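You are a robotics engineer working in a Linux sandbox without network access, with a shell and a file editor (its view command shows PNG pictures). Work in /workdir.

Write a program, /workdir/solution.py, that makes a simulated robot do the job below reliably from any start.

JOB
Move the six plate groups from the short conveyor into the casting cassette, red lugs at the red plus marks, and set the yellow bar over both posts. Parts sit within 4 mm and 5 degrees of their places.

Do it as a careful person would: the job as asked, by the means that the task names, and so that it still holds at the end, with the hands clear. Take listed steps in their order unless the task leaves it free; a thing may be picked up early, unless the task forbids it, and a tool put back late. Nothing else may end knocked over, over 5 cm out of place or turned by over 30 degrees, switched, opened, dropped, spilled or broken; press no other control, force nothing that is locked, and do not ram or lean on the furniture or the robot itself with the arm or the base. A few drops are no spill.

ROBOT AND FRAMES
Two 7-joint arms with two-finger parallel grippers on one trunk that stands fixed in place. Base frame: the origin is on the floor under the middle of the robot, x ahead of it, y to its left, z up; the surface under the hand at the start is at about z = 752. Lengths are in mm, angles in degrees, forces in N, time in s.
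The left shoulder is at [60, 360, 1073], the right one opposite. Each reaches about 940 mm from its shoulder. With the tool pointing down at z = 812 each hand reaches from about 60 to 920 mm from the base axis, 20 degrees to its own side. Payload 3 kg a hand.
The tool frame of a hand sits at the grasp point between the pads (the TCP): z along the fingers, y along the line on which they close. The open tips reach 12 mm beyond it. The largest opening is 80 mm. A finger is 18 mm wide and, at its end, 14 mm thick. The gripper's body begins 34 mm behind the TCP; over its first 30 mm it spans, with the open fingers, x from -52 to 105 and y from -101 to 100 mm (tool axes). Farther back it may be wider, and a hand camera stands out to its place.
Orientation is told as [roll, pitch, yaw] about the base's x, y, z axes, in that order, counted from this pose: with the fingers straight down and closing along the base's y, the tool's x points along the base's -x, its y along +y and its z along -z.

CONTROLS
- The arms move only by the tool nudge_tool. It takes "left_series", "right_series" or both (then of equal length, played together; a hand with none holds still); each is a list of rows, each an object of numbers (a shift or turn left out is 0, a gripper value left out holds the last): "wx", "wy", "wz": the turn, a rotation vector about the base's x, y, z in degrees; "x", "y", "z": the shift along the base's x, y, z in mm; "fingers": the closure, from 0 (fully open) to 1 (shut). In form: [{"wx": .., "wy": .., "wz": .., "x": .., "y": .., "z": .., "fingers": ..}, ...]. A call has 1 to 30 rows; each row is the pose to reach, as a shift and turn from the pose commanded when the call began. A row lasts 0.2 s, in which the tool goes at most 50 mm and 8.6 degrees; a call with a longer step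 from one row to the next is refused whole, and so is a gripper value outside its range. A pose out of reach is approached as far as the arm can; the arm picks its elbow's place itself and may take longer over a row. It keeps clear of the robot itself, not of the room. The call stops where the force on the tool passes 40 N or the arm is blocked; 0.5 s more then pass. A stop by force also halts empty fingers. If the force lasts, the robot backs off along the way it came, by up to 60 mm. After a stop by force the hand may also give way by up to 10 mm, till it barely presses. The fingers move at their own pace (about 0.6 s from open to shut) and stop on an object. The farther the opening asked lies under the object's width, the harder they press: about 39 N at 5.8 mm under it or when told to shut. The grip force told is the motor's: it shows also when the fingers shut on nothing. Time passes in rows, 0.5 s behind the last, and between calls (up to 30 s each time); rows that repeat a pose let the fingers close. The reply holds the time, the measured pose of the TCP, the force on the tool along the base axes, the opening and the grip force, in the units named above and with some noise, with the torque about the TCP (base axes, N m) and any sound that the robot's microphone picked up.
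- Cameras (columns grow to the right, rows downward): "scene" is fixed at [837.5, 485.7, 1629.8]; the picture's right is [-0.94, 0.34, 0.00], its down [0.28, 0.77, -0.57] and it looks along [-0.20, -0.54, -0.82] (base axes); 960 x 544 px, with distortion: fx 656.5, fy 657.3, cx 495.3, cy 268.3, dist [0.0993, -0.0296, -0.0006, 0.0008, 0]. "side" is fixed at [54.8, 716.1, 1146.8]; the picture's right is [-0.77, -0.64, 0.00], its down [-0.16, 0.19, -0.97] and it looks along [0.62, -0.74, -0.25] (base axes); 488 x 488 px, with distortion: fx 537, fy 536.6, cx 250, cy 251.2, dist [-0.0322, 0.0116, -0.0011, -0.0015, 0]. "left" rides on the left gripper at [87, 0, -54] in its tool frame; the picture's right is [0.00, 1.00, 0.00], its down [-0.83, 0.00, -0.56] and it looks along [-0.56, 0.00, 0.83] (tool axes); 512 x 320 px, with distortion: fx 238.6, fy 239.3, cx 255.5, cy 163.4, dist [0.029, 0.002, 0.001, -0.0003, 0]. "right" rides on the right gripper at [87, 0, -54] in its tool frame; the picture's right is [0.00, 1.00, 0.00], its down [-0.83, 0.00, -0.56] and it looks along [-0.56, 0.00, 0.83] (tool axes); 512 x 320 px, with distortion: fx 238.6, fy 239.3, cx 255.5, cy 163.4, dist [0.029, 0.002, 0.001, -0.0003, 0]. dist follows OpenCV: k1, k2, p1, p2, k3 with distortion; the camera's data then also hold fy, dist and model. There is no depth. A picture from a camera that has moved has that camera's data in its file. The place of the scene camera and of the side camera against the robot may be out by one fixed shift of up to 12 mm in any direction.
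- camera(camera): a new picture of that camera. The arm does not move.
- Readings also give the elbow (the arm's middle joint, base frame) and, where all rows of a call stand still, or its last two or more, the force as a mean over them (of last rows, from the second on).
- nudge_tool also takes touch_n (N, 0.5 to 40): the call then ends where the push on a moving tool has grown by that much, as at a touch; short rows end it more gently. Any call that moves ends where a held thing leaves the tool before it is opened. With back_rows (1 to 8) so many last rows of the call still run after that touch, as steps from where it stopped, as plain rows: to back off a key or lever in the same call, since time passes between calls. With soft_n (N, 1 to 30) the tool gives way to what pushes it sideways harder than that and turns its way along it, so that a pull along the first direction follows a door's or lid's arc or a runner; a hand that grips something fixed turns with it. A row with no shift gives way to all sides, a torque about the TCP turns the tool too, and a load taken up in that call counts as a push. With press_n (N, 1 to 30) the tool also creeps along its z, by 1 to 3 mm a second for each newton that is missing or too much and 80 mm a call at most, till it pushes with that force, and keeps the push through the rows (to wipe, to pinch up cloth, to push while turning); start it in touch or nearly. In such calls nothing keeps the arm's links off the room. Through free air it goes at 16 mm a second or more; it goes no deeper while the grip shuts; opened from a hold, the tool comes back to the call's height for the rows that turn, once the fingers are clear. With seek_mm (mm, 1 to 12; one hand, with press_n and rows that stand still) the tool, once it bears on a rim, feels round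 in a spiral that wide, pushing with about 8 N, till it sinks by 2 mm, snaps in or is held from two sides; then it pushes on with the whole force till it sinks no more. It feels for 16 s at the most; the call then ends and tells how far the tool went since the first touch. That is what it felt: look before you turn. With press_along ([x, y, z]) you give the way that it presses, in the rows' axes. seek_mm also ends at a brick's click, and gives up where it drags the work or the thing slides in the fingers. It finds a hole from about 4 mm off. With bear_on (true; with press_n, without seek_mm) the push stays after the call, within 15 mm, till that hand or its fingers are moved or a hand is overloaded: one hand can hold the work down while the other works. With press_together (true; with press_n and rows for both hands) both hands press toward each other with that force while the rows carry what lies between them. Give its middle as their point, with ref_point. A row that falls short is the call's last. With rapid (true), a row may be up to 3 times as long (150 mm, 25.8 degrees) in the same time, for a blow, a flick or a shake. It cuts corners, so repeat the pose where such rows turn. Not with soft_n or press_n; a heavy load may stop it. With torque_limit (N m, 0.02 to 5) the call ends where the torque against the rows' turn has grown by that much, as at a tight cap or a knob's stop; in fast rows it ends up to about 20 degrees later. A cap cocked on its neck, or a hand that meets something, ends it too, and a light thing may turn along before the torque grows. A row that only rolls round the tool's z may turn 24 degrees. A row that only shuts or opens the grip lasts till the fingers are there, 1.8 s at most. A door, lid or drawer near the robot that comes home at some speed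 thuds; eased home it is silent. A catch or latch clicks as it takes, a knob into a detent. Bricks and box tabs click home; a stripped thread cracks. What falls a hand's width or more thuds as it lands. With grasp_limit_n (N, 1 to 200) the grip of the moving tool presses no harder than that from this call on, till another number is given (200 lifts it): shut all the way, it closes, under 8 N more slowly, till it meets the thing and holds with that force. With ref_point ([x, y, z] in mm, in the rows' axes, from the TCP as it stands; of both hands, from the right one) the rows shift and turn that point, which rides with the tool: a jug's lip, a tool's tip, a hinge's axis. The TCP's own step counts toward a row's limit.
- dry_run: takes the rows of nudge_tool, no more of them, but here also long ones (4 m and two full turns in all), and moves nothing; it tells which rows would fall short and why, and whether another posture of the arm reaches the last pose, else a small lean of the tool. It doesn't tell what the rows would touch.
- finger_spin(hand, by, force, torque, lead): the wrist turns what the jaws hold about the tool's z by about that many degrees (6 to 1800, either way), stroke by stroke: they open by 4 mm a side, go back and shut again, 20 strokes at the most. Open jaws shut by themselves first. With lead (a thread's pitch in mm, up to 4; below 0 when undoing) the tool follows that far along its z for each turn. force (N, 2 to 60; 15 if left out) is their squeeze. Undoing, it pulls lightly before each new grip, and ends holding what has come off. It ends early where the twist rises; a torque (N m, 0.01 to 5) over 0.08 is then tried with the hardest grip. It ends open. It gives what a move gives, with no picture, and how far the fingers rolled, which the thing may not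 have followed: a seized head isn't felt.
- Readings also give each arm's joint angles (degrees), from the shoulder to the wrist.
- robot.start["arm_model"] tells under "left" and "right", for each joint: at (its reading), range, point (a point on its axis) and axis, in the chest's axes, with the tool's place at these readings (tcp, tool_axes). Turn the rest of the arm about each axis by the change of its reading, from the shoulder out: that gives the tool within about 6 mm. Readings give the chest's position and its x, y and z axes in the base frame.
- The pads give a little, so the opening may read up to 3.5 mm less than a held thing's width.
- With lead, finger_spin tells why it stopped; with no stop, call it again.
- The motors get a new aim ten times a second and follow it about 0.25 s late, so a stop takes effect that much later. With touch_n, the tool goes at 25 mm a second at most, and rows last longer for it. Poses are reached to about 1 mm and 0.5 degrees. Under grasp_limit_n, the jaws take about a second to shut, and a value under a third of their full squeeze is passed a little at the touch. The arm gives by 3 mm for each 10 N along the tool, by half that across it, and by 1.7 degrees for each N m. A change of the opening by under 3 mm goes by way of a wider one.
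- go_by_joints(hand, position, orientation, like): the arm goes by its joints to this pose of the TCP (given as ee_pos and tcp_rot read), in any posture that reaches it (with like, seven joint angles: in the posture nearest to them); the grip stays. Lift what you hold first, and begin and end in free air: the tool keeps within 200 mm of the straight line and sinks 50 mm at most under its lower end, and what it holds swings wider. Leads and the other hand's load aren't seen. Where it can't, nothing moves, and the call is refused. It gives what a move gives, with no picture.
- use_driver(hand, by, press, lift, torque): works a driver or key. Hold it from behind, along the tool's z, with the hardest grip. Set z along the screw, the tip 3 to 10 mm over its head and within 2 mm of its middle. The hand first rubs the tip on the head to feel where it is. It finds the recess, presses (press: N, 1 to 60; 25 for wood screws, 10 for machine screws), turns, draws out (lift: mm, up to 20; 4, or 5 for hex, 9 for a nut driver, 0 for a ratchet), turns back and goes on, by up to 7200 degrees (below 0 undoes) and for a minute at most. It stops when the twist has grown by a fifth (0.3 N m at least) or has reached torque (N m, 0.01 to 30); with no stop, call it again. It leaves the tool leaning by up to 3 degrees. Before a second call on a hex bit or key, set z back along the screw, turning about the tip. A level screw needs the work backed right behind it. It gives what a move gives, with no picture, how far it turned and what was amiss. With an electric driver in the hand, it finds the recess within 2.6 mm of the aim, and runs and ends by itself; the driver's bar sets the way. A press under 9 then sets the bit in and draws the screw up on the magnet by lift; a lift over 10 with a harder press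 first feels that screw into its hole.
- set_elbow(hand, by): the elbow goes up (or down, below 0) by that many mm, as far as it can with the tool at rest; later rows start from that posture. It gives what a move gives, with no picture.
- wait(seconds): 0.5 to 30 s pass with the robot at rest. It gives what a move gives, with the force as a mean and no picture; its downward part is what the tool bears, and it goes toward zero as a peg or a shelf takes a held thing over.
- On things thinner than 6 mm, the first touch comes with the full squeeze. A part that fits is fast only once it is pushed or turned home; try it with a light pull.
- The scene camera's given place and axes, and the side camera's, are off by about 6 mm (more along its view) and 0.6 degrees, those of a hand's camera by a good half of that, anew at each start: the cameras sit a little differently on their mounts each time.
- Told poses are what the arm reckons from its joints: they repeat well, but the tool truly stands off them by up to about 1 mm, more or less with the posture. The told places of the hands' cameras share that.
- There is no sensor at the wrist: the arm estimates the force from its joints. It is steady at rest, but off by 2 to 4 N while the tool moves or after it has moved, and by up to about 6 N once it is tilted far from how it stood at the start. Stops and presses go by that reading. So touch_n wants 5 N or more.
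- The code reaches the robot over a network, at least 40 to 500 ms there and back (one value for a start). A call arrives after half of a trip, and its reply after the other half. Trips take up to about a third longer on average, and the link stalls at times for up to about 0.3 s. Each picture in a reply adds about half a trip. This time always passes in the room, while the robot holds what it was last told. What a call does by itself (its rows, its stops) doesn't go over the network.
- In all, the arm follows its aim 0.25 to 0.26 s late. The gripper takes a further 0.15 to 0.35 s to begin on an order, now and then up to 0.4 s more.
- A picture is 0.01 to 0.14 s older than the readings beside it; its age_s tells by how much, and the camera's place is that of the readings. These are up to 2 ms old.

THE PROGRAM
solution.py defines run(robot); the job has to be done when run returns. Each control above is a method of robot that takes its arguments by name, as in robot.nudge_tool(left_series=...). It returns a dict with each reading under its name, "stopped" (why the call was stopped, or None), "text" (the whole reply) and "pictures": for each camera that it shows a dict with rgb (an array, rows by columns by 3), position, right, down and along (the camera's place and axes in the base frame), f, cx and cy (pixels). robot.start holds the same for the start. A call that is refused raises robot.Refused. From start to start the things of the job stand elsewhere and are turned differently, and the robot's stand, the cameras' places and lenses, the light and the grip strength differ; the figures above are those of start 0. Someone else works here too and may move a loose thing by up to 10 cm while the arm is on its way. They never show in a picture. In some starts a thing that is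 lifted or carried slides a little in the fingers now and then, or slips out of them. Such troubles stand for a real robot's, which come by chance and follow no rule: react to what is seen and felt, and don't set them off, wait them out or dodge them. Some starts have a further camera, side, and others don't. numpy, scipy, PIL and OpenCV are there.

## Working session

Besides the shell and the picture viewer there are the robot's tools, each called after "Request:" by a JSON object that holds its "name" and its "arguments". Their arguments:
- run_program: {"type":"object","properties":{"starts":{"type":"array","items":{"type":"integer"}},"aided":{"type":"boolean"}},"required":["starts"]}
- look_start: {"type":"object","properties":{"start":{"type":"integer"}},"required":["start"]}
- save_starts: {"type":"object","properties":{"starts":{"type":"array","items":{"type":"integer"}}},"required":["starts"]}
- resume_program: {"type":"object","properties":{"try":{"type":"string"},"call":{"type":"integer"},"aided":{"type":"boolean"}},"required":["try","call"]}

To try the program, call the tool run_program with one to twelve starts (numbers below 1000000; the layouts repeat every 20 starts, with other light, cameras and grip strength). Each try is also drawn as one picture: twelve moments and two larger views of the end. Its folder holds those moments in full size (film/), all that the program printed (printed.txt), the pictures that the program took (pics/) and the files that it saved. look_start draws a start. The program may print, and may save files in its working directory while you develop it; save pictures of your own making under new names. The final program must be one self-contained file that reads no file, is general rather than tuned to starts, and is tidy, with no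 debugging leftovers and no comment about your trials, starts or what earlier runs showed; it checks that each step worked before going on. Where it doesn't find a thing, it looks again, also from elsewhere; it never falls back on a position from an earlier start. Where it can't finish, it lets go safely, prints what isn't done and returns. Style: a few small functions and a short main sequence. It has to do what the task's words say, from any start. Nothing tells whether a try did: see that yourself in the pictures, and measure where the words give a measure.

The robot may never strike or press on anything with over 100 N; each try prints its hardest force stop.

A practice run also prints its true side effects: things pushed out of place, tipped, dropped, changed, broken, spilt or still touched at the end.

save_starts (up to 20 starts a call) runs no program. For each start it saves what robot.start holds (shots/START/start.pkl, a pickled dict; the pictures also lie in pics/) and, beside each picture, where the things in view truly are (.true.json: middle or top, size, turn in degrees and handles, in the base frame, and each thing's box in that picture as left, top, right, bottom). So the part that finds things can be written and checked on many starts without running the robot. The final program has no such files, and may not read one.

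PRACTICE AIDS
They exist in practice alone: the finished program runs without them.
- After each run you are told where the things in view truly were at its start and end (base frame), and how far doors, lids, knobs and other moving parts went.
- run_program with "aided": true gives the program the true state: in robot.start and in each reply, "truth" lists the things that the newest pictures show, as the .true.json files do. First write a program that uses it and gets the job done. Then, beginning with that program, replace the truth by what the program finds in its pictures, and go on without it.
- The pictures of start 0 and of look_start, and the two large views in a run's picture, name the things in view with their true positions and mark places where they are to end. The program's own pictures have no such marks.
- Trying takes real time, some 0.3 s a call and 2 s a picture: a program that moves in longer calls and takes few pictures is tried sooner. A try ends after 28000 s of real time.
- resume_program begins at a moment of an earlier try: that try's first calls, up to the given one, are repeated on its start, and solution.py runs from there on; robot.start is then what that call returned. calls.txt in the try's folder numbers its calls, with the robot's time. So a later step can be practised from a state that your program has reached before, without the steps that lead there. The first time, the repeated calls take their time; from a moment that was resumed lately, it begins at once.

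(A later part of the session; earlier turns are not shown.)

```bash
cd /workdir && cat -n dev/main.py | sed -n 420,820p
```

```text
   420	
   421	    def feel(self, *goals, force=9):
   422	        """Go slowly through the poses; True if the hand met something on the way."""
   423	        return not self.follow(goals, 5, touch_n=force)
   424	
   425	    def travel(self, goal):
   426	        """Go to the pose above everything that stands on the table."""
   427	        over = [at_height(pose, max(pose[Z, 3], TRAVEL_Z)) for pose in (self.pose, goal)]
   428	        self.move(*over, goal)
   429	
   430	    def park(self):
   431	        rest = frame(400, 520 * self.side, 1180)
   432	        if not alike(self.pose, rest, 10, 5):
   433	            self.travel(rest)
   434	
   435	    def let_go(self):
   436	        """Put what is in the hand, if anything, back where it was taken, and rise."""
   437	        self.send([{"z": 0}] * 3)
   438	        if self.holds(40, within=33):
   439	            if self.way_back:
   440	                over = [at_height(pose, TRAVEL_Z + 80) for pose in (self.pose, self.way_back[0])]
   441	                self.follow(over + self.way_back, 25)
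   442	            self.feel(at_height(self.pose, PLATE_Z + 25))
   443	            self.fingers(self.read("finger_gap") + 16)
   444	        self.follow([at_height(self.pose, max(self.pose[Z, 3], TRAVEL_Z + 50))], 25)
   445	
   446	
   447	class Cell:
   448	    """The two arms, of which one works at a time, and the cassette once it is found."""
   449	
   450	    def __init__(self, robot):
   451	        self.arms = [Arm(robot, "left"), Arm(robot, "right")]
   452	        self.arm = self.arms[0]
   453	        self.cassette, self.pockets = None, []
   454	        self.views, self.overviews = None, 0
   455	
   456	    def use(self, arm):
   457	        for other in self.arms:
   458	            if other is not arm:
   459	                other.park()
   460	        self.arm = arm
   461	        return arm
   462	
   463	    def arm_for(self, pose):
   464	        return min(self.arms, key=lambda arm: (not arm.turns_to(pose), -arm.side * pose[Y, 3]))
   465	
   466	    def tour(self, origin, stations):
   467	        """The views of the left and of the right hand from poses given for the left one; the right mirrors them."""
   468	        views = {}
   469	        for arm in sorted(self.arms, key=lambda arm: arm is not self.arm):
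   470	            self.use(arm)
   471	            for x, y, z, pitch, yaw in stations:
   472	                arm.travel(origin @ frame(x, y * arm.side, z, 0, pitch, yaw * arm.side))
   473	                views.setdefault(arm, []).append(arm.look())
   474	        return [views[arm] for arm in self.arms]
   475	
   476	    def overview(self):
   477	        """Four views of the work place; new ones, from somewhat other places, once the last are discarded."""
   478	        if not self.views:
   479	            x, y = [(0, 0), (-25, 30), (10, 40), (-45, -10)][self.overviews % 4]
   480	            stations = [(60 + x, 170 + y, 420, 8, 0), (-10 + x, 160 + y, 530, 10, 0)]
   481	            self.views = sum(self.tour(self.cassette, stations), [])
   482	            self.overviews += 1
   483	        return self.views
   484	
   485	
   486	# ---------------------------------------------------------------- the groups
   487	
   488	def outline(group):
   489	    """Points around the group as seen from above, all at the height of its top."""
   490	    foot = plane(1, 1, 0.25).reshape(-1, 3) * GROUP_SIZE / 2
   491	    points = apply(group, np.r_[foot, foot + (0, 0, GROUP_SIZE[Z])])
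   492	    points[:, Z] = points[:, Z].max()
   493	    return points
   494	
   495	
   496	def highest_within(pose, half_sizes, obstacles):
   497	    inside = (abs(apply(inv(pose), obstacles)[:, :2]) < half_sizes).all(1)
   498	    return obstacles[inside, Z].max(initial=0)
   499	
   500	
   501	def carry_route(cell, group, pocket, obstacles):
   502	    """Poses for the held group's foot: up and over the conveyor's fins, then on the lowest way to above the pocket.
   503	
   504	    It goes around what is tall, and comes in at a slant so that the pocket's walls would bear it if it slid.
   505	    """
   506	    cassette = cell.cassette
   507	    x0, y0 = apply(inv(cassette), group[:3, 3])[:2]
   508	    y1 = apply(inv(cassette), pocket[:3, 3])[Y]
   509	    yaw0, yaw1 = (cell.arm.wound(pose)[YAW] - numbers(cassette)[YAW] for pose in (group, pocket))
   510	
   511	    def level(*route):
   512	        steps = np.linspace(route[:-1], route[1:], 12).reshape(-1, 3)
   513	        top = max(highest_within(cassette @ frame(x, y, yaw=yaw), GROUP_SIZE[:2] / 2 + CLEARANCE, obstacles)
   514	                  for x, y, yaw in steps)
   515	        return max(WALL_TOP, top - cassette[Z, 3]) + CLEARANCE
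   516	
   517	    out = [(x0, y0, yaw0), (min(x0, FIN_X - 69), y0, yaw0)]
   518	    routes = []
   519	    for slant, aside, mouth in product((20, -20, 0), (0, 15, -15, 40, -40), (y1, (y0 + y1) / 2)):
   520	        nearly = yaw1 + np.clip(yaw0 + slant - yaw1, -30, 30)
   521	        route = [out[1], (min(x0, 65), mouth, yaw0 + slant), (0, y1 + aside, yaw0 + slant), (0, y1 + aside, nearly),
   522	                 (0, y1, yaw1)]
   523	        routes.append((level(*route) // 20, slant == 0, abs(np.diff(route, axis=0)).sum(), route))
   524	    route = min(routes)[-1]
   525	    low = level(*route)
   526	    over_fins = [cassette @ frame(x, y, max(level(*out), low), yaw=yaw) for x, y, yaw in out]
   527	    across = [cassette @ frame(x, y, low, yaw=yaw) for x, y, yaw in route[1:]]
   528	    return over_fins + [frame(z=15) @ across[0]], across
   529	
   530	
   531	def over_group(group, x, z):
   532	    """A pose for the hand at the group, leaning a little less to the side to keep the palm off the neighbours."""
   533	    return group @ about((0, 0, GRIP_HEIGHT), roll=-np.clip(numbers(group)[ROLL], -8, 8)) @ frame(x, 0, z)
   534	
   535	
   536	def pick_group(cell, group, grip_height):
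   537	    """Look at the group from close by till it stands where it is expected, and grip it."""
   538	    arm = cell.use(cell.arm_for(group))
   539	    arm.fingers(60)
   540	    for _ in range(4):
   541	        expected = group
   542	        arm.travel(over_group(expected, -45, 202))
   543	        view, unrolled = arm.look(), expected @ about(LUG_MIDDLE, roll=-numbers(expected)[ROLL])
   544	        group, score = best_fit(measure_group([view], guess, cell.cassette) for guess in (expected, unrolled))
   545	        require(score, "a group is not where it was")
   546	        if alike(group, expected, 8, 8, LUG_MIDDLE):
   547	            break
   548	    else:
   549	        raise Trouble("the looks at a group do not agree")
   550	    grip = over_group(group, 0, grip_height)
   551	    arm.feel(over_group(group, 0, GROUP_SIZE[Z] + 15), grip, force=12)
   552	    require(alike(arm.pose, grip, 6, 3), "the hand met something over a group")
   553	    arm.fingers(0)
   554	    require(arm.holds(GROUP_SIZE[Y], within=6), "the fingers missed a group")
   555	    return arm
   556	
   557	
   558	def group_in_hand(arm, expected):
   559	    """The pose of the held group in the hand's frame; between the pads it can only slide and pitch."""
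   560	    seen, match = fit([arm.look(between_fingers=True)], LUGS, arm.pose @ expected, (X, Y, Z, PITCH, YAW))
   561	    require(match > 0.6 and arm.holds(GROUP_SIZE[Y]), "a group is no longer in the hand")
   562	    held = inv(arm.pose) @ seen
   563	    x, _, z = apply(held, LUG_MIDDLE)
   564	    return levelled(frame(x, 0, z, pitch=numbers(held)[PITCH]) @ frame(*-LUG_MIDDLE), LUG_MIDDLE, 2)
   565	
   566	
   567	def seat_group(arm, pocket, held):
   568	    """Lower the held group into the pocket below it, a little to one side if it catches on the rim."""
   569	    for x, y in (0, 0), (0, 0), (3, 0), (-3, 0), (0, 2.5), (0, -2.5):
   570	        held = group_in_hand(arm, held)
   571	        over = pocket @ frame(x, y, WALL_TOP + CLEARANCE) @ inv(held)
   572	        arm.move(over, step=20)
   573	        arm.feel(*(pocket @ frame(x, y, z) @ inv(held) for z in (3, -2)))
   574	        require(arm.holds(GROUP_SIZE[Y]), "a group is no longer in the hand")
   575	        if (inv(pocket) @ arm.pose @ held)[Z, 3] < 10:
   576	            arm.fingers(52)
   577	            arm.move(at_height(arm.pose, TRAVEL_Z), step=30)
   578	            require(sits_in([arm.look()], pocket), "a group does not sit in its pocket")
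   579	            return
   580	        arm.move(over, step=10)
   581	    raise Trouble("a group does not go into its pocket")
   582	
   583	
   584	def move_group(cell, group, pocket, obstacles):
   585	    """Take the group to its pocket; if it touches down on the way, see how it now sits in the hand and go on."""
   586	    at_post = abs(apply(inv(cell.cassette), pocket[:3, 3])[Y]) > POST_Y - PALM_HALF_LENGTH - 20
   587	    grip_height = GRIP_HEIGHT_AT_POST if at_post else GRIP_HEIGHT
   588	    arm, held = pick_group(cell, group, grip_height), frame(z=-grip_height)
   589	    for _ in range(4):
   590	        group = arm.pose @ held
   591	        out, across = ([foot @ inv(held) for foot in leg] for leg in carry_route(cell, group, pocket, obstacles))
   592	        arm.way_back = arm.way_back or out[::-1]
   593	        arm.move(at_height(arm.pose, out[0][Z, 3] + min(abs(numbers(group)[PITCH]), 25)), *out, step=25)
   594	        if not arm.feel(*across):
   595	            return seat_group(arm, pocket, held)
   596	        arm.fingers(0)
   597	        held = group_in_hand(arm, held)
   598	    raise Trouble("a group does not get across the cassette")
   599	
   600	
   601	def load_groups(cell):
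   602	    """True if all pockets are seen to be filled; else move the groups that are to be found into the empty ones."""
   603	    views = cell.overview()
   604	    filled, empty = [], []
   605	    for pocket in cell.pockets:
   606	        (filled if sits_in(views, pocket) else empty).append(pocket)
   607	    if not empty:
   608	        return True
   609	    loose = [group for group in find_groups(views, cell.cassette)
   610	             if not any(alike(group, pocket, 25, 999, LUG_MIDDLE) for pocket in filled)][:len(empty)]
   611	    require(len(loose) == len(empty), "not all six groups are to be seen")
   612	    detours = [[(inv(pocket) @ group)[Y, 3] ** 2 for pocket in empty] for group in loose]
   613	    jobs = [(loose[group], empty[pocket]) for group, pocket in zip(*linear_sum_assignment(detours))]
   614	    posts = [(x, y + side * POST_Y, POST_TOP) for x, y, side in product((-8, 0, 8), (-10, 10), (-1, 1))]
   615	    fins = plane(35, 320, 10).reshape(-1, 3) + (FIN_X + 35, 0, FIN_TOP)
   616	
   617	    def around(job):
   618	        others = filled + [other[0] for other in jobs if other is not job]
   619	        return np.vstack([apply(cell.cassette, np.r_[posts, fins])] + [outline(group) for group in others])
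   620	
   621	    def urgency(job):
   622	        """First those with room for the fingers and a free pocket; of these strays, then those to be turned."""
   623	        group, pocket = job
   624	        arm = cell.arm_for(group)
   625	        crowded = (highest_within(group, (15, 50), around(job)) > group[Z, 3] + FIN_TOP
   626	                   or highest_within(pocket, GROUP_SIZE[:2] / 2 + 4, around(job)) > 0)
   627	        on_conveyor = (inv(cell.cassette) @ group)[X, 3] > 150
   628	        off_middle = abs(pocket[Y, 3] - cell.cassette[Y, 3])
   629	        return crowded, on_conveyor, alike(group, pocket, 999, 45), arm is not cell.arm, off_middle
   630	
   631	    while jobs:
   632	        job = min(jobs, key=urgency)
   633	        move_group(cell, *job, around(job))
   634	        jobs = [other for other in jobs if other is not job]
   635	        filled.append(job[1])
   636	    return False
   637	
   638	
   639	# ---------------------------------------------------------------- the bar
   640	
   641	def facing(arm, bar):
   642	    """The bar's pose with the end in front that suits this wrist."""
   643	    return min(bar, bar @ frame(yaw=180), key=lambda pose: abs(arm.wound(pose)[YAW] + 90 * arm.side))
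   644	
   645	
   646	def confirm_bar(arm, bar):
   647	    """The bar's exact pose from close by, if it lies where it is expected."""
   648	    seen, match = fit([arm.look()], BAR, bar, (X, Y, YAW))
   649	    require(match > 0.6 and alike(seen, bar, 8, 3), "the bar is not where it should be")
   650	    return seen
   651	
   652	
   653	def grip_bar(cell, bar, lean=0, force=200):
   654	    """Grip the handle with the nearer hand, leaned away from the cassette: (arm, the bar's pose in the hand)."""
   655	    arm = cell.use(cell.arms[int(bar[Y, 3] + cell.cassette[Y, 3] < 0)])
   656	    bar, handle = facing(arm, bar), frame(z=HANDLE_HEIGHT + lean / 15, roll=lean * arm.side)
   657	    arm.fingers(HANDLE_WIDTH + 26)
   658	    arm.travel(frame(z=130) @ bar @ handle)
   659	    grip = confirm_bar(arm, bar) @ handle
   660	    arm.move(grip @ frame(z=30), step=20)
   661	    require(not arm.feel(grip, force=12), "the hand met something over the bar")
   662	    arm.fingers(0, force)
   663	    require(arm.holds(HANDLE_WIDTH + lean / 5, within=6), "the fingers missed the bar's handle")
   664	    return arm, inv(handle)
   665	
   666	
   667	def release_bar(arm):
   668	    arm.fingers(HANDLE_WIDTH + 26)
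   669	    clear = arm.pose @ frame(z=30)
   670	    arm.move(clear, at_height(clear, max(clear[Z, 3] + 70, TRAVEL_Z)), step=30)
   671	
   672	
   673	def in_the_palms_way(cell, bar):
   674	    """Whether groups in the cassette would keep the upright hand from the bar's handle."""
   675	    x, y, z = apply(inv(cell.cassette), bar[:3, 3])
   676	    return z < WALL_TOP and abs(y) < POST_Y and BAR_WAIT_X + 5 < x < 0
   677	
   678	
   679	def shift_bar(cell, bar, lean):
   680	    """Move the bar away from the cassette: just off the table with the hand upright, or sliding with it leaned."""
   681	    arm, held = grip_bar(cell, bar, lean, force=15 if lean else 200)
   682	    _, y, z = apply(inv(cell.cassette), bar[:3, 3])
   683	    goal = facing(arm, cell.cassette @ frame(BAR_WAIT_X, y, z, yaw=90))
   684	    lift = frame(z=1 if lean else 6)
   685	    arm.move(lift @ arm.pose, lift @ goal @ inv(held), step=10)
   686	    if not lean:
   687	        arm.feel(frame(z=-5) @ goal @ inv(held), force=7)
   688	    release_bar(arm)
   689	    return confirm_bar(arm, goal)
   690	
   691	
   692	def make_room(cell):
   693	    """True once the bar lies where the hand can take it beside the loaded cassette."""
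   694	    bar = find_bar(cell.overview(), cell.cassette)
   695	    if in_the_palms_way(cell, bar):
   696	        bar = shift_bar(cell, bar, lean=0)
   697	    return not in_the_palms_way(cell, bar)
   698	
   699	
   700	def thread_bar(arm, seat, held):
   701	    """Lower the held bar over the posts below it, a little to one side if it catches on them."""
   702	    for x, y, yaw in (0, 0, 0), (0, 0, 0.5), (0, 0, -0.5), (0, 2.5, 0), (0, -2.5, 0), (3, 0, 0), (-3, 0, 0):
   703	        seen, match = fit([arm.look()], BAR._replace(glare=0), arm.pose @ held, (X, Y, Z), scales=(5, 2, 0))
   704	        require(match > 0.6 and arm.holds(HANDLE_WIDTH), "the bar is no longer in the hand")
   705	        slide, _, rise = (inv(arm.pose @ held) @ seen)[:3, 3]
   706	        aim = seat @ frame(x - slide * (abs(slide) > 2), y, -rise, yaw=yaw) @ inv(held)
   707	        over = frame(z=POST_TOP - POST_SHOULDER + 12) @ aim
   708	        arm.move(over, step=10)
   709	        arm.feel(frame(z=-5) @ aim, force=7)
   710	        require(arm.holds(HANDLE_WIDTH), "the bar is no longer in the hand")
   711	        if arm.pose[Z, 3] - aim[Z, 3] < 7:
   712	            return release_bar(arm)
   713	        arm.move(over, step=10)
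   714	    raise Trouble("the bar does not go over the posts")
   715	
   716	
   717	def set_bar(cell):
   718	    """True if the bar is seen on the posts over six seated groups; else carry it there."""
   719	    views = cell.overview()
   720	    seat = cell.cassette @ frame(z=POST_SHOULDER, yaw=90)
   721	    if lies_on_posts(views, seat):
   722	        require(all(sits_in(views, pocket) for pocket in cell.pockets), "not all groups are seen in their pockets")
   723	        return True
   724	    bar = find_bar(views, cell.cassette)
   725	    x, y, _ = apply(inv(cell.cassette), bar[:3, 3])
   726	    if in_the_palms_way(cell, bar):
   727	        leans = np.radians(np.arange(31, 60))
   728	        clear = PALM_HALF_LENGTH * np.cos(leans) - PALM_HEIGHT * np.sin(leans) < -x - GROUP_SIZE[X] / 2 - 6
   729	        require(clear.any(), "the bar lies too close to the groups")
   730	        shift_bar(cell, bar, lean=np.degrees(leans[clear.argmax()]))
   731	        return False
   732	    arm, held = grip_bar(cell, bar)
   733	    bar, seat = arm.pose @ held, facing(arm, seat)
   734	    over = at_height(seat, cell.cassette[Z, 3] + POST_TOP + 14)
   735	    beside = frame(*apply(cell.cassette, (max(x, -95), y, 0))[:2], over[Z, 3], *numbers(bar)[3:])
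   736	    lifted = at_height(bar, max(bar[Z, 3] + 10, cell.cassette[Z, 3] + 90))
   737	    route = [pose @ inv(held) for pose in (lifted, at_height(beside, max(beside[Z, 3], lifted[Z, 3])), over)]
   738	    arm.way_back = route[:1]
   739	    arm.move(*route, step=20)
   740	    thread_bar(arm, seat, held)
   741	    return False
   742	
   743	
   744	# ---------------------------------------------------------------- the job
   745	
   746	def locate_cassette(cell):
   747	    """Find the cassette from high up, then measure it and the cameras from around it."""
   748	    x, y = [(450, 0), (400, -100), (500, 100), (400, 100), (500, -100)][cell.overviews % 5]
   749	    cell.overviews += 1
   750	    rough, red_ends = find_cassette(sum(cell.tour(frame(x, y, PLATE_Z), [(0, 170, 500, 12, 0)]), []))
   751	    stations = [(-60, 60, 320, 20, 0), (-75, 60, 250, 0, 0), (-90, 150, 280, 0, -90), (75, 60, 260, 0, -180)]
   752	    cell.cassette, mounts = calibrate(cell.tour(rough, stations), rough, red_ends)
   753	    for arm, mount in zip(cell.arms, mounts):
   754	        arm.mount = mount
   755	    cell.pockets = [cell.cassette @ frame(y=y, yaw=180 * (end > 0)) for end, y in zip(red_ends, POCKET_Y)]
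   756	    cell.overviews = 0
   757	    return True
   758	
   759	
   760	def clear_hands(cell):
   761	    cell.use(cell.arm).park()
   762	    return True
   763	
   764	
   765	def persist(cell, step, attempts):
   766	    """Repeat the step, each time with new views, till it reports that its result is there to be seen."""
   767	    for _ in range(attempts):
   768	        try:
   769	            if step(cell):
   770	                return True
   771	        except Trouble as trouble:
   772	            print(f"Looking again: {trouble}")
   773	            cell.arm.let_go()
   774	        cell.views = None
   775	    return False
   776	
   777	
   778	def run(robot):
   779	    cell = Cell(robot)
   780	    if not persist(cell, locate_cassette, 5):
   781	        print("Not done: the cassette was not found; no group is loaded and the bar is not set.")
   782	    else:
   783	        persist(cell, make_room, 3)
   784	        if not persist(cell, load_groups, 14):
   785	            print("Not done: not all groups sit in the cassette, and the bar is not set.")
   786	        elif not persist(cell, set_bar, 8):
   787	            print("Not done: the groups were loaded, but the bar is not seen over them on both posts.")
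   788	        else:
   789	            print("Done: six groups sit in the cassette and the bar lies over both posts.")
   790	    persist(cell, clear_hands, 2)
```

```bash
cd /workdir && cat dev/exp_two.py; echo ------; cat dev/wrap.py; echo -----; cat dev/hook_back.py; echo ----; cat dev/hook_out.py; echo ---; cat dev/tr.sh; ls dev runs
```

```text
def _bar(robot):
    return [(t["centre"], t["yaw"], t["tilt"]) for t in robot.camera(camera="scene")["truth"] if "hold" in t["name"]][:1]
def run(robot):
    arm, helper = Arm(robot, "right"), Arm(robot, "left")
    cx, cy = 474.19, -49.95
    arm.feel(frame(305.4, -21.4, 814, yaw=89.5), frame(305.4, -21.4, 784, yaw=89.5), force=12)
    arm.fingers(0)
    p = arm.pose
    helper.fingers(50)
    g = p @ frame(240, 0, -44 + 24 + 8, yaw=180)
    helper.travel(frame(z=40) @ g); helper.move(g, step=10)
    arm.move(frame(z=24) @ p, step=20)
    helper.fingers(0)
    def show(r): print((r["stopped"] or "")[:90], *[r[h + k] for h in ("right", "left") for k in ("_ee_pos", "_contact_force", "_finger_gap", "_finger_force")], r.get("heard"))
    show(helper.reply)
    def send(rows, **limits):
        arm.reply = helper.reply = robot.nudge_tool(left_series=rows, right_series=rows, **limits)
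        return not arm.reply["stopped"]
    arm.send = send
    route = [at_height(p, 886), frame(cx - 95, p[1, 3], 972, yaw=89.5), frame(cx, cy, 972, yaw=89.5)]
    arm.follow(route, 20); show(arm.reply)
    print(_bar(robot))
    arm.send([{"z": 0}] * 5); show(arm.reply)
    print(_bar(robot))
    robot.camera(camera="left"); robot.camera(camera="right")
------


# ======================= development wrapper (not part of the program) =======================
import pickle, sys, time, traceback
_LOG, _TXT, _SEEN = [], [], {}
_DROPS = {}
def _things(r): return [t for t in r.get('truth', []) if 'plate group' in t['name'] or 'hold-down' in t['name']]
def _where():
    names = [f.name for f in traceback.extract_stack() if f.name in globals() and not f.name.startswith('_') and f.name not in ('run', 'persist')]
    return '/'.join(names)
class _Spy:
    def __init__(s, robot):
        s.robot, s.Refused = robot, robot.Refused
        s.start = {k: v for k, v in robot.start.items() if k != 'truth'}; s.last = {h: robot.start for h in ('left', 'right')}; s.t = 0; s.n = 0; s.count = {}
    def note(s, r):
        for t in _things(r):
            key = (t['name'][:4], tuple(t['centre']), t['yaw'], t['tilt'])
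            if key not in _SEEN: _SEEN[key] = 1; _TXT.append('      truth ' + str(key))
    def nudge_tool(s, **kw):
        h = 'left' if 'left_series' in kw else 'right'; w = _where(); s.n += 1
        kw = _hook(s, h, w, kw)
        r = dict(s.robot.nudge_tool(**kw)); s.last[h] = r
        if s.count.pop('fake', 0): r['stopped'] = 'DROP by the wrapper'
        s.t = r['time_s']
        extra = {k[:30]: str(v)[:110] for k, v in r.items() if not k.startswith(('left_', 'right_', 'chest', 'stop')) and k not in ('text', 'time_s', 'stopped', 'truth', 'pictures') and 'allow' not in k}
        _TXT.append(f"{s.t} #{s.n} {w} {h} n{len(kw[h+'_series'])} {r[h+'_ee_pos']} {r[h+'_tcp_rot']} F {r[h+'_contact_force']} gap {r[h+'_finger_gap']} {r[h+'_finger_force']} {(r['stopped'] or '')[:100]} {extra or ''}")
        s.note(r)
        return {k: v for k, v in r.items() if k != 'truth'}
    def camera(s, camera):
        r = s.robot.camera(camera=camera); l = s.last[camera]; s.n += 1
        _LOG.append(dict(tag=_where(), cam=camera, pic=r['pictures'][camera], truth=r.get('truth'), pose=np.r_[l[camera + '_ee_pos'], l[camera + '_tcp_rot']], t=s.t))
        _TXT.append(f"{s.t} #{s.n} picture {len(_LOG)-1} {_where()}"); s.note(r)
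        return {k: v for k, v in r.items() if k != 'truth'}
def _hook(s, h, w, kw): return kw
_fit, _calibrate, _run, _route = fit, calibrate, run, carry_route
def fit(views, model, pose, free, **kw):
    p, m = _fit(views, model, pose, free, **kw)
    if 'find_groups' not in _where(): _TXT.append(f"   fit {_where()} {model.colour} {m:.2f} centre {apply(p, (0, 0, 26 if model.colour == 'yellow' else 75.5)).round(1).tolist()} {numbers(p)[3:].round(1).tolist()} moved {numbers(inv(pose) @ p).round(1).tolist()}")
    return p, m
_measure = measure_group
def measure_group(*a, **kw):
    p, m = _measure(*a, **kw)
    if m: _TXT.append(f"   group {_where()} {m:.2f} centre {apply(p, (0, 0, 75.5)).round(1).tolist()} {numbers(p)[3:].round(1).tolist()}")
    return p, m
def calibrate(*a):
    c, m = _calibrate(*a); _LOG[0]['cal'] = (c, dict(left=m[0], right=m[1]), a[2])
    _TXT.append(f"   cal {numbers(c).round(2).tolist()} {[numbers(x).round(2).tolist() for x in m]}")
    return c, m
def carry_route(cell, *a):
    r = _route(cell, *a); _TXT.append('   route ' + str([numbers(inv(cell.cassette) @ p)[[0, 1, 2, 5]].round().astype(int).tolist() for p in r[0] + r[1]])); return r
def run(robot):
    spy = _Spy(robot); t0 = time.process_time()
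    try: _run(spy)
    finally:
        pickle.dump(_LOG, open('log.pkl', 'wb')); open('trace.txt', 'w').write('\n'.join(_TXT)); print('cpu', round(time.process_time() - t0), 'pictures', len(_LOG))
-----

def _hook(s, h, w, kw):
    rows = kw[h + '_series']
    if 'touch_n' in kw or 'fingers' in rows[0]: return kw
    for name, when in ('seat_group', (3,)), ('thread_bar', (1,)):
        if w.endswith(name) and s.last[h][h + '_finger_force'] > 5:
            s.count[name] = s.count.get(name, 0) + 1
            if s.count[name] in when: s.count['fake'] = 1; _TXT.append('   FAKE STOP')
    if w == 'set_bar' and s.last[h][h + '_finger_force'] > 5 and s.count.get('thread_bar') and not s.count.get('dropped') and len(rows) > 14:
        s.count['dropped'] = 1
        rng = np.random.default_rng(int(abs(s.start['left_ee_pos'][0]) * 10))
        k = int(rng.integers(3, len(rows) - 3))
        rows = [dict(r) for r in rows[:k + 3]]; rows += [dict(rows[-1]) for _ in range(2)]
        rows[k]['fingers'] = 1 - 28 / 80; rows[k + 3]['fingers'] = 1
        _TXT.append(f'   DROP at {rows[k]}'); s.count['fake'] = 1
        return {h + '_series': rows[:30]}
    return kw
----

def _hook(s, h, w, kw):
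    rows = kw[h + '_series']
    if not w.endswith('move_group') or 'touch_n' in kw or 'fingers' in rows[0]: return kw
    c = _LOG[0]['cal'][0]; p0 = np.array(s.last[h][h + '_ee_pos']); P = apply(inv(c), p0 + [[r['x'], r['y'], r['z']] for r in rows])
    key = round(P[0, 1] / 100 + 0.5)
    if P[0, 0] < 150 or key in s.count: return kw
    s.count[key] = 1
    rng = s.count.setdefault('rng', np.random.default_rng(int(abs(s.start['left_ee_pos'][0]) * 10)))
    k = int(rng.choice(np.flatnonzero((P[:, 0] < 140) & (np.arange(len(P)) < len(P) - 2))))
    rows = [dict(r) for r in rows[:k + 3]]; rows += [dict(rows[-1]) for _ in range(2)]
    rows[k]['fingers'] = 1 - 46 / 80; rows[k + 3]['fingers'] = 1
    _TXT.append(f'   DROP at {P[k].round()}'); s.count['fake'] = 1
    return {h + '_series': rows}
---
#!/bin/bash
# usage: tr.sh RUN pattern before after
sed 's/load_groups\///; s/move_group\///; s/stopped in row \([0-9]*\) ([a-z]* hand): the force on the tool changed.*/TOUCH \1/; s/stopped in row \([0-9]*\) ([a-z]* hand): the held thing left.*/LEFTTOOL \1/' runs/$1/trace.txt | grep -B${3:-0} -A${4:-0} -E "$2" | cut -c1-190
dev:
cal.pkl
ds.py
exp_drop.py
exp_tip.py
exp_two.py
expo.py
fix0.npy
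hook_back.py
hook_out.py
lib.py
m1.py
m2.py
m3.py
main.py
main_v011.py
main_v015.py
main_v020.py
mont.py
probe2_head.py
probe3.py
probe4.py
probe_head.py
strays.pkl
t1.py
t10.py
t11.py
t12.py
t13.py
t14.py
t15.py
t16.py
t17.py
t18.py
t19.py
t2.py
t20.py
t21.py
t22.py
t23.py
t24.py
t25.py
t26.py
t27.py
t28.py
t29.py
t3.py
t30.py
t31.py
t32.py
t33.py
t34.py
t4.py
t40.py
t5.py
t6.py
t7.py
t8.py
t9.py
tr.sh
vis.py
wrap.py

runs:
002_start12
003_start0
004_start0
005_start0
006_start0
006_start12
007_start1
007_start12
007_start2
007_start3
007_start4
007_start5
007_start6
007_start7
008_start10
008_start11
008_start12
008_start4
008_start8
008_start9
009_start0
010_start11
010_start12
010_start4
010_start9
011_start11
011_start12
011_start2
011_start4
011_start5
011_start9
012_start11
012_start13
012_start14
012_start15
012_start16
012_start17
012_start18
012_start5
013_start19
013_start21
013_start23
013_start26
013_start27
013_start28
014_start0
014_start1
014_start3
015_start0
015_start1
015_start12
016_start1
017_start1
018_start10
018_start12
018_start2
018_start3
019_start10
019_start12
019_start4
020_start40
020_start41
020_start42
020_start43
020_start44
020_start45
020_start46
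020_start47
020_start48
020_start49
026_start1047
026_start1052
026_start1092
026_start1096
026_start1099
026_start49
027_start1099
028_start49
029_start1099
030_start49
031_start1099
032_start49
033_start1099
034_start1099
035_start49
036_start1099
037_start1099
038_start1099
039_start1099
```

```bash
cd /workdir && for r in 038_start1099 039_start1099; do echo == $r; ls runs/$r runs/$r/pics | head -30; cat runs/$r/printed.txt | cut -c1-300; tail -15 runs/$r/calls.txt | cut -c1-250; done; dev/tr.sh 026_start1099 'set_bar' | head -60
```

```text
== 038_start1099
runs/038_start1099:
calls.txt
film
film.png
pics
printed.txt
solution.py

runs/038_start1099/pics:
200_scene.json
200_scene.png
202_scene.json
202_scene.png
203_left.json
203_left.png
204_right.json
204_right.png
 [305.0, -21.0, 807.3] [-1.1, 0.2, -4.5] 17.8 42.0 [306.8, 219.4, 771.5] [1.2, 0.7, 1.7] 28.0 42.2 None
 [473.7, -50.6, 972.2] [-2.8, -1.3, -4.2] 17.8 42.0 [476.0, 189.9, 936.1] [2.9, 0.6, -0.4] 28.0 42.1 None
[([474.0, -50.0, 955.0], -90.0, 0)]
 [473.6, -50.7, 972.0] [-2.4, -1.8, -2.9] 17.8 41.9 [475.9, 189.9, 936.0] [2.4, 1.0, -0.4] 28.0 42.0 None
[([474.0, -51.0, 954.0], -90.0, 0)]
153 437.6 s nudge_tool
154 440.1 s nudge_tool
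155 444.3 s nudge_tool
156 446.2 s nudge_tool
157 447.6 s nudge_tool
158 455.7 s nudge_tool
159 457.7 s nudge_tool
160 459.4 s nudge_tool
161 461.2 s nudge_tool
162 466.4 s nudge_tool
163 466.5 s camera
164 468.2 s nudge_tool
165 468.4 s camera
166 468.6 s camera
167 468.9 s camera
== 039_start1099
runs/039_start1099:
calls.txt
film
film.png
pics
printed.txt
solution.py

runs/039_start1099/pics:
187_right.json
187_right.png
198_scene.json
198_scene.png
200_scene.json
200_scene.png
201_left.json
201_left.png
202_right.json
202_right.png
 [305.5, -22.0, 807.6] [0.2, 1.1, -4.5] 17.8 42.0 [308.1, 218.2, 772.4] [2.6, -1.3, 1.1] 28.0 42.2 None
stopped in row 9 (right hand): the held thing left the tool; the commanded pose is now the [313.7, -21.0, 894.4] [-1.1, -0.4, -1.3] 0.0 32.4 [314.9, 218.6, 860.1] [0.3, 0.6, -2.0] 28.0 41.8 None
[([313.0, -20.0, 826.0], -91.0, 12)]
 [313.4, -21.0, 894.1] [-0.5, -0.1, -1.4] 0.0 32.8 [314.6, 218.4, 860.0] [0.0, 0.4, -2.7] 28.0 42.1 None
[([313.0, -20.0, 826.0], -91.0, 12)]
152 435.1 s camera
153 441.8 s nudge_tool
154 443.0 s nudge_tool
155 444.9 s nudge_tool
156 446.3 s nudge_tool
157 454.4 s nudge_tool
158 456.6 s nudge_tool
159 458.3 s nudge_tool
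160 460.1 s nudge_tool
161 462.5 s nudge_tool
162 462.7 s camera
163 464.4 s nudge_tool
164 464.6 s camera
165 464.8 s camera
166 465.0 s camera
   fit set_bar/lies_on_posts/fit yellow 0.19 centre [469.5, -52.7, 908.9] [-7.1, -8.7, 90.8] moved [1.2, 1.6, -4.7, -7.1, -8.7, 1.1]
   fit set_bar/find_bar/fit yellow 0.94 centre [305.4, -19.7, 767.3] [-0.7, 0.1, 89.6] moved [6.2, 0.5, 1.3, -0.7, 0.1, -0.4]
   fit set_bar/find_bar/fit yellow 0.94 centre [305.4, -19.7, 767.3] [-0.7, 0.1, 89.6] moved [14.2, 8.5, -73.7, -0.7, 0.1, -0.4]
   fit set_bar/find_bar/fit yellow 0.85 centre [307.8, -20.4, 790.6] [-1.0, 3.3, 89.9] moved [36.0, 10.0, -131.4, -1.0, 3.3, -0.1]
   fit set_bar/find_bar/fit yellow 0.94 centre [305.4, -19.9, 766.0] [0.0, 0.0, 89.5] moved [-0.2, 0.3, 0.0, 0.0, 0.0, -0.0]
428.0 #149 set_bar/grip_bar left n18 [400.5, 520.4, 1179.5] [0.1, 0.4, 0.1] F [0.1, -0.6, 0.0] gap 52.1 0.1  
429.9 #150 set_bar/grip_bar right n4 [400.2, -519.5, 1180.2] [0.1, 0.2, -0.1] F [0.4, 0.6, 0.0] gap 44.1 0.1  
434.9 #151 set_bar/grip_bar right n22 [305.0, -19.5, 914.1] [0.1, 0.0, 89.6] F [-1.6, 1.4, 0.7] gap 44.1 0.1  
434.9 #152 picture 40 set_bar/grip_bar/confirm_bar
   fit set_bar/grip_bar/confirm_bar/fit yellow 0.92 centre [305.0, -21.2, 766.0] [0.0, 0.0, 89.4] moved [-1.3, 0.4, 0.0, 0.0, 0.0, -0.1]
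437.6 #153 set_bar/grip_bar right n9 [305.2, -21.5, 813.9] [-0.4, -0.2, 89.1] F [-0.5, -0.4, -1.3] gap 44.1 0.1  
440.1 #154 set_bar/grip_bar right n9 [305.6, -21.4, 784.0] [0.1, 0.1, 89.5] F [0.6, 0.9, -0.1] gap 44.1 0.1  
442.1 #155 set_bar/grip_bar right n4 [305.6, -21.5, 784.0] [0.1, 0.1, 89.6] F [0.7, 0.0, -0.2] gap 17.8 41.9  
444.8 #156 set_bar right n24 [308.4, -22.4, 889.8] [0.1, 0.1, 89.5] F [-0.1, 0.3, 0.1] gap 0.0 32.8 LEFTTOOL 11
--
453.8 #159 set_bar right n22 [542.8, -260.3, 1172.2] [0.1, 7.9, 0.0] F [-0.9, 0.4, -1.1] gap 0.0 32.8  
453.8 #160 picture 41 set_bar
457.0 #161 set_bar right n12 [473.6, -250.2, 1281.9] [-0.2, 9.9, -0.6] F [-1.7, 0.5, -1.2] gap 0.0 32.5  
457.0 #162 picture 42 set_bar
461.1 #163 set_bar right n16 [400.4, -519.5, 1179.9] [0.2, 0.4, 0.4] F [-2.0, 1.8, 0.3] gap 0.0 32.5  
465.4 #164 set_bar left n18 [544.5, 159.8, 1172.7] [-0.1, 7.7, -0.1] F [0.1, -0.6, -0.3] gap 52.1 0.1  
465.4 #165 picture 43 set_bar
468.6 #166 set_bar left n12 [475.1, 150.3, 1281.4] [0.2, 10.1, -0.4] F [1.1, 0.0, 0.4] gap 52.1 0.1  
468.6 #167 picture 44 set_bar
   fit set_bar/lies_on_posts/fit yellow 0.10 centre [475.7, -57.2, 904.7] [-3.8, -6.2, 89.8] moved [-4.4, -3.3, -9.1, -3.8, -6.2, 0.1]
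   fit set_bar/find_bar/fit yellow 0.54 centre [343.3, -26.8, 762.7] [32.5, -0.7, 90.3] moved [31.4, 4.8, 0.7, 32.5, -0.7, 0.3]
   fit set_bar/find_bar/fit yellow 0.50 centre [344.3, -44.6, 770.4] [30.3, -3.9, 90.0] moved [38.9, 11.0, -67.0, 30.3, -3.9, -0.0]
   fit set_bar/find_bar/fit yellow 0.45 centre [358.4, -129.8, 873.1] [23.3, -1.8, 90.8] moved [21.1, 9.4, -46.8, 23.3, -1.8, -1.2]
--
477.1 #170 set_bar left n12 [490.0, 109.3, 1172.2] [-0.3, 8.4, -0.4] F [-0.8, -0.3, 2.0] gap 52.1 0.0  
477.1 #171 picture 45 set_bar
480.4 #172 set_bar left n12 [420.0, 100.8, 1281.8] [0.1, 9.8, -0.2] F [0.9, -0.4, -1.0] gap 52.1 0.0  
480.4 #173 picture 46 set_bar
485.1 #174 set_bar left n19 [400.5, 519.8, 1179.7] [0.2, 0.3, 0.0] F [2.0, -1.5, -0.1] gap 52.1 0.1  
489.1 #175 set_bar right n17 [488.1, -210.4, 1172.0] [0.1, 7.7, -0.2] F [-0.3, 0.6, -0.1] gap 0.0 32.5  
489.1 #176 picture 47 set_bar
492.4 #177 set_bar right n12 [418.5, -199.4, 1282.1] [-0.2, 9.9, -0.3] F [-1.8, 0.5, -0.7] gap 0.0 33.0  
492.4 #178 picture 48 set_bar
   fit set_bar/lies_on_posts/fit yellow 0.25 centre [475.7, -44.2, 934.5] [2.0, 2.0, 88.8] moved [4.9, -0.6, 20.5, 2.0, 2.0, -1.0]
   fit set_bar/find_bar/fit yellow 0.51 centre [342.8, -49.6, 719.4] [27.9, -3.0, 90.6] moved [9.5, 3.6, -43.6, 27.9, -3.0, 0.6]
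   fit set_bar/find_bar/fit yellow 0.48 centre [347.7, -59.8, 763.4] [21.3, -6.6, 90.9] moved [0.8, -4.0, -75.7, 21.3, -6.6, 0.9]
   fit set_bar/find_bar/fit yellow 0.49 centre [347.0, -80.5, 829.8] [17.2, -1.0, 91.2] moved [5.7, -1.1, -91.0, 17.2, -1.0, 1.2]
--
502.1 #181 set_bar right n13 [533.9, -220.7, 1171.6] [0.1, 8.1, -0.3] F [-1.5, 1.2, -1.1] gap 0.0 32.2  
502.1 #182 picture 49 set_bar
505.4 #183 set_bar right n12 [463.8, -209.7, 1281.8] [-0.2, 10.1, -0.4] F [-0.4, 1.0, -0.1] gap 0.0 32.5  
505.4 #184 picture 50 set_bar
509.7 #185 set_bar right n17 [399.9, -520.0, 1180.5] [0.1, 0.1, 0.2] F [-1.6, 0.3, -1.0] gap 0.0 32.9  
514.2 #186 set_bar left n19 [534.1, 119.7, 1172.2] [-0.1, 7.8, -0.1] F [-0.6, -1.4, -0.2] gap 52.1 0.1  
514.2 #187 picture 51 set_bar
517.4 #188 set_bar left n12 [465.3, 110.4, 1282.5] [0.0, 9.7, -0.4] F [2.3, 0.1, 0.6] gap 52.1 0.1  
517.4 #189 picture 52 set_bar
   fit set_bar/lies_on_posts/fit yellow 0.13 centre [472.1, -60.1, 922.1] [-3.4, -2.6, 90.9] moved [-8.9, 0.5, 8.2, -3.4, -2.6, 1.1]
   fit set_bar/find_bar/fit yellow 0.53 centre [343.6, -27.5, 766.5] [29.5, -3.2, 90.0] moved [15.7, 3.4, 3.9, 29.5, -3.2, 0.0]
   fit set_bar/find_bar/fit yellow 0.50 centre [343.5, -24.5, 767.7] [27.6, -1.0, 90.3] moved [33.8, 10.8, -70.3, 27.6, -1.0, 0.3]
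   fit set_bar/find_bar/fit yellow 0.48 centre [349.5, -79.6, 815.0] [26.5, -5.8, 90.0] moved [24.7, 12.3, -104.2, 26.5, -5.8, 0.0]
--
526.1 #192 set_bar left n12 [509.5, 149.8, 1172.3] [0.0, 8.1, -0.1] F [1.5, 0.2, 1.9] gap 52.1 0.1  
526.1 #193 picture 53 set_bar
529.4 #194 set_bar left n12 [440.1, 140.4, 1281.6] [-0.1, 10.1, 0.0] F [1.7, 0.8, -0.8] gap 52.1 0.1  
```

```bash
cd /workdir && for r in runs/0*; do if [ -f $r/trace.txt ]; then grep -B1 -H "held thing left" $r/trace.txt | grep -v "truth\|route\|fit" | sed 's/load_groups\///; s/stopped in row \([0-9]*\) ([a-z]* hand): the held thing left.*/LEFTTOOL \1/; s/runs\///; s/.trace.txt//' | grep LEFTTOOL | cut -c1-170; fi; done; python - <<'E'
import json,glob
f=sorted(glob.glob('shots/1000/pics/*scene*.true.json'))[0]
d=json.load(open(f))
for t in (d if isinstance(d,list) else d.get('things',d)): print(t if not isinstance(t,dict) else {k:t[k] for k in t if k in('name','centre','size','yaw','top')})
E
```

```text
008_start11:231.7 left [425.0, 100.0, 946.0, 0.0, 0.0, 0.0] err [-1.0, 0.0, 0.0, 0.0, 0.2, -0.2] F [0.8, -0.8, 0.1] gap 0.0 25.2 LEFTTOOL 7
008_start4:82.4 right [525.0, -350.0, 1049.0, 0.0, 0.0, 180.0] err [-0.9, -0.2, -0.3, -0.1, 0.2, -177.5] F [0.5, 0.1, -0.7] gap 0.0 18.1 LEFTTOOL 3
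008_start9:162.8 right [645.0, -50.0, 991.0, 0.0, 0.0, 0.0] err [-0.6, -0.1, 0.1, -0.2, 0.3, 0.0] F [0.1, 0.3, -1.1] gap 0.0 17.9 LEFTTOOL 6
010_start11:238.7 #88 move_group right n16 [610.6, -46.7, 997.3] [0.0, -0.1, 0.6] F [1.5, 1.1, -0.8] gap 0.0 25.9 LEFTTOOL 8
010_start4:303.8 #118 move_group right n16 [716.1, -301.3, 997.4] [0.1, 0.1, -0.1] F [-0.4, -0.1, 0.1] gap 0.0 13.6 LEFTTOOL 9
010_start4:366.2 #136 move_group left n17 [722.4, 98.2, 1003.4] [-0.2, -0.1, -0.2] F [-0.6, -0.7, -0.8] gap 0.0 18.0 LEFTTOOL 8
010_start4:463.6 #169 move_group left n17 [721.6, 99.2, 1003.0] [0.0, 0.0, -0.8] F [-1.6, -0.4, 0.3] gap 0.0 17.7 LEFTTOOL 10
010_start9:207.6 #73 move_group right n30 [474.7, -285.1, 1004.3] [0.0, 0.2, 98.6] F [0.0, -0.9, 0.2] gap 0.0 18.2 LEFTTOOL 23
011_start2:285.4 #101 move_group left n16 [620.2, 0.5, 991.7] [0.2, 0.1, -0.7] F [0.3, -0.8, -1.7] gap 0.0 16.6 LEFTTOOL 9
011_start2:487.3 #174 set_bar right n24 [254.9, -78.4, 885.1] [0.0, 0.0, 89.6] F [1.0, 1.2, -0.3] gap 0.0 19.5 LEFTTOOL 10
011_start9:153.3 #52 move_group right n16 [662.3, -149.9, 990.3] [0.1, 0.0, -0.1] F [0.4, -0.4, 1.3] gap 0.0 21.6 LEFTTOOL 10
011_start9:387.9 #135 move_group right n16 [665.2, -249.3, 990.3] [0.2, 0.0, -0.2] F [0.7, 0.7, -1.1] gap 0.0 22.8 LEFTTOOL 8
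012_start11:425.1 #158 set_bar right n24 [254.4, -108.0, 883.0] [0.2, 0.0, 89.4] F [-0.1, 1.8, -0.1] gap 0.0 25.1 LEFTTOOL 9
012_start18:333.2 #102 move_group right n16 [715.5, -150.6, 990.5] [-0.3, -0.1, -0.4] F [-1.8, 1.3, -1.8] gap 0.0 27.5 LEFTTOOL 8
014_start3:728.5 #230 move_group right n19 [584.0, -45.6, 993.9] [-0.1, -2.5, 12.0] F [1.4, 0.0, -0.5] gap 0.0 24.6 LEFTTOOL 9
016_start1:545.6 #40 move_group right n19 [557.2, 54.6, 957.5] [0.3, -5.5, -5.1] F [0.1, -2.5, 2.7] gap 0.0 26.8 LEFTTOOL 5
016_start1:619.2 #59 move_group right n19 [557.6, 59.1, 946.8] [0.2, -5.7, -7.6] F [1.4, -0.4, 0.5] gap 0.0 26.6 LEFTTOOL 4
016_start1:692.6 #78 move_group right n19 [555.6, 59.2, 940.9] [0.0, -6.7, -9.2] F [-0.7, 1.3, 0.1] gap 0.0 24.1 LEFTTOOL 4
016_start1:766.4 #97 move_group right n19 [559.4, 60.6, 936.8] [0.0, -6.2, -11.2] F [0.8, -0.8, 15.8] gap 0.0 19.8 LEFTTOOL 4
016_start1:985.0 #163 move_group right n23 [571.7, 65.5, 948.4] [-0.1, -5.3, -20.3] F [-0.1, 1.4, 4.5] gap 0.0 24.7 LEFTTOOL 5
018_start2:197.7 #66 move_group right n21 [611.1, -297.9, 997.1] [0.0, -0.1, -2.0] F [1.1, 1.1, -1.2] gap 0.0 20.9 LEFTTOOL 8
018_start2:599.9 #191 set_bar right n24 [327.3, -78.5, 969.5] [0.1, -0.2, 89.7] F [1.3, 0.1, 0.7] gap 0.0 21.1 LEFTTOOL 17
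018_start3:404.5 #127 move_group left n21 [666.3, 151.3, 997.7] [0.0, -0.1, 0.4] F [2.3, 0.1, 0.6] gap 0.0 19.6 LEFTTOOL 9
019_start4:387.4 #122 move_group right n21 [716.2, -101.2, 990.9] [0.2, -0.1, -0.7] F [0.5, -1.4, 0.5] gap 0.0 13.0 LEFTTOOL 8
026_start1099:444.8 #156 set_bar right n24 [308.4, -22.4, 889.8] [0.1, 0.1, 89.5] F [-0.1, 0.3, 0.1] gap 0.0 32.8 LEFTTOOL 11
026_start49:629.1 #198 set_bar right n25 [339.9, -37.9, 926.0] [-0.2, -0.1, 89.4] F [0.2, -1.0, 0.7] gap 0.0 33.6 LEFTTOOL 14
{'name': 'red-tipped plate group', 'centre': [765.0, 250.0, 873.0], 'size': [118.0, 38.0, 151.0], 'yaw': 0.0}
{'name': 'red-tipped plate group', 'centre': [765.0, 150.0, 873.0], 'size': [118.0, 38.0, 151.0], 'yaw': 0.0}
{'name': 'red-tipped plate group', 'centre': [765.0, 50.0, 873.0], 'size': [118.0, 38.0, 151.0], 'yaw': 0.0}
{'name': 'red-tipped plate group', 'centre': [762.0, -49.0, 873.0], 'size': [118.0, 38.0, 151.0], 'yaw': 1.0}
{'name': 'red-tipped plate group', 'centre': [765.0, -150.0, 873.0], 'size': [118.0, 38.0, 151.0], 'yaw': 0.0}
{'name': 'red-tipped plate group', 'centre': [765.0, -250.0, 873.0], 'size': [118.0, 38.0, 151.0], 'yaw': 0.0}
{'name': 'hold-down bar', 'centre': [440.0, -13.0, 766.0], 'size': [580.0, 28.0, 52.0], 'yaw': -92.0}
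{'name': 'cell link', 'centre': [575.0, 495.0, 751.0], 'size': [50.0, 17.0, 23.0], 'yaw': 0.0}
{'name': 'cell link', 'centre': [575.0, 545.0, 751.0], 'size': [50.0, 17.0, 23.0], 'yaw': 0.0}
{'name': 'cell link', 'centre': [575.0, 595.0, 751.0], 'size': [50.0, 17.0, 23.0], 'yaw': 0.0}
{'name': 'motorcycle battery cover', 'centre': [695.0, 595.0, 753.0], 'size': [209.0, 109.0, 26.0], 'yaw': -90.0}
{'name': 'push-in vent plug', 'centre': [480.0, 632.0, 758.0], 'size': [19.0, 19.0, 27.0], 'yaw': -90.0}
{'name': 'cell link', 'centre': [575.0, 645.0, 751.0], 'size': [50.0, 17.0, 23.0], 'yaw': 0.0}
```

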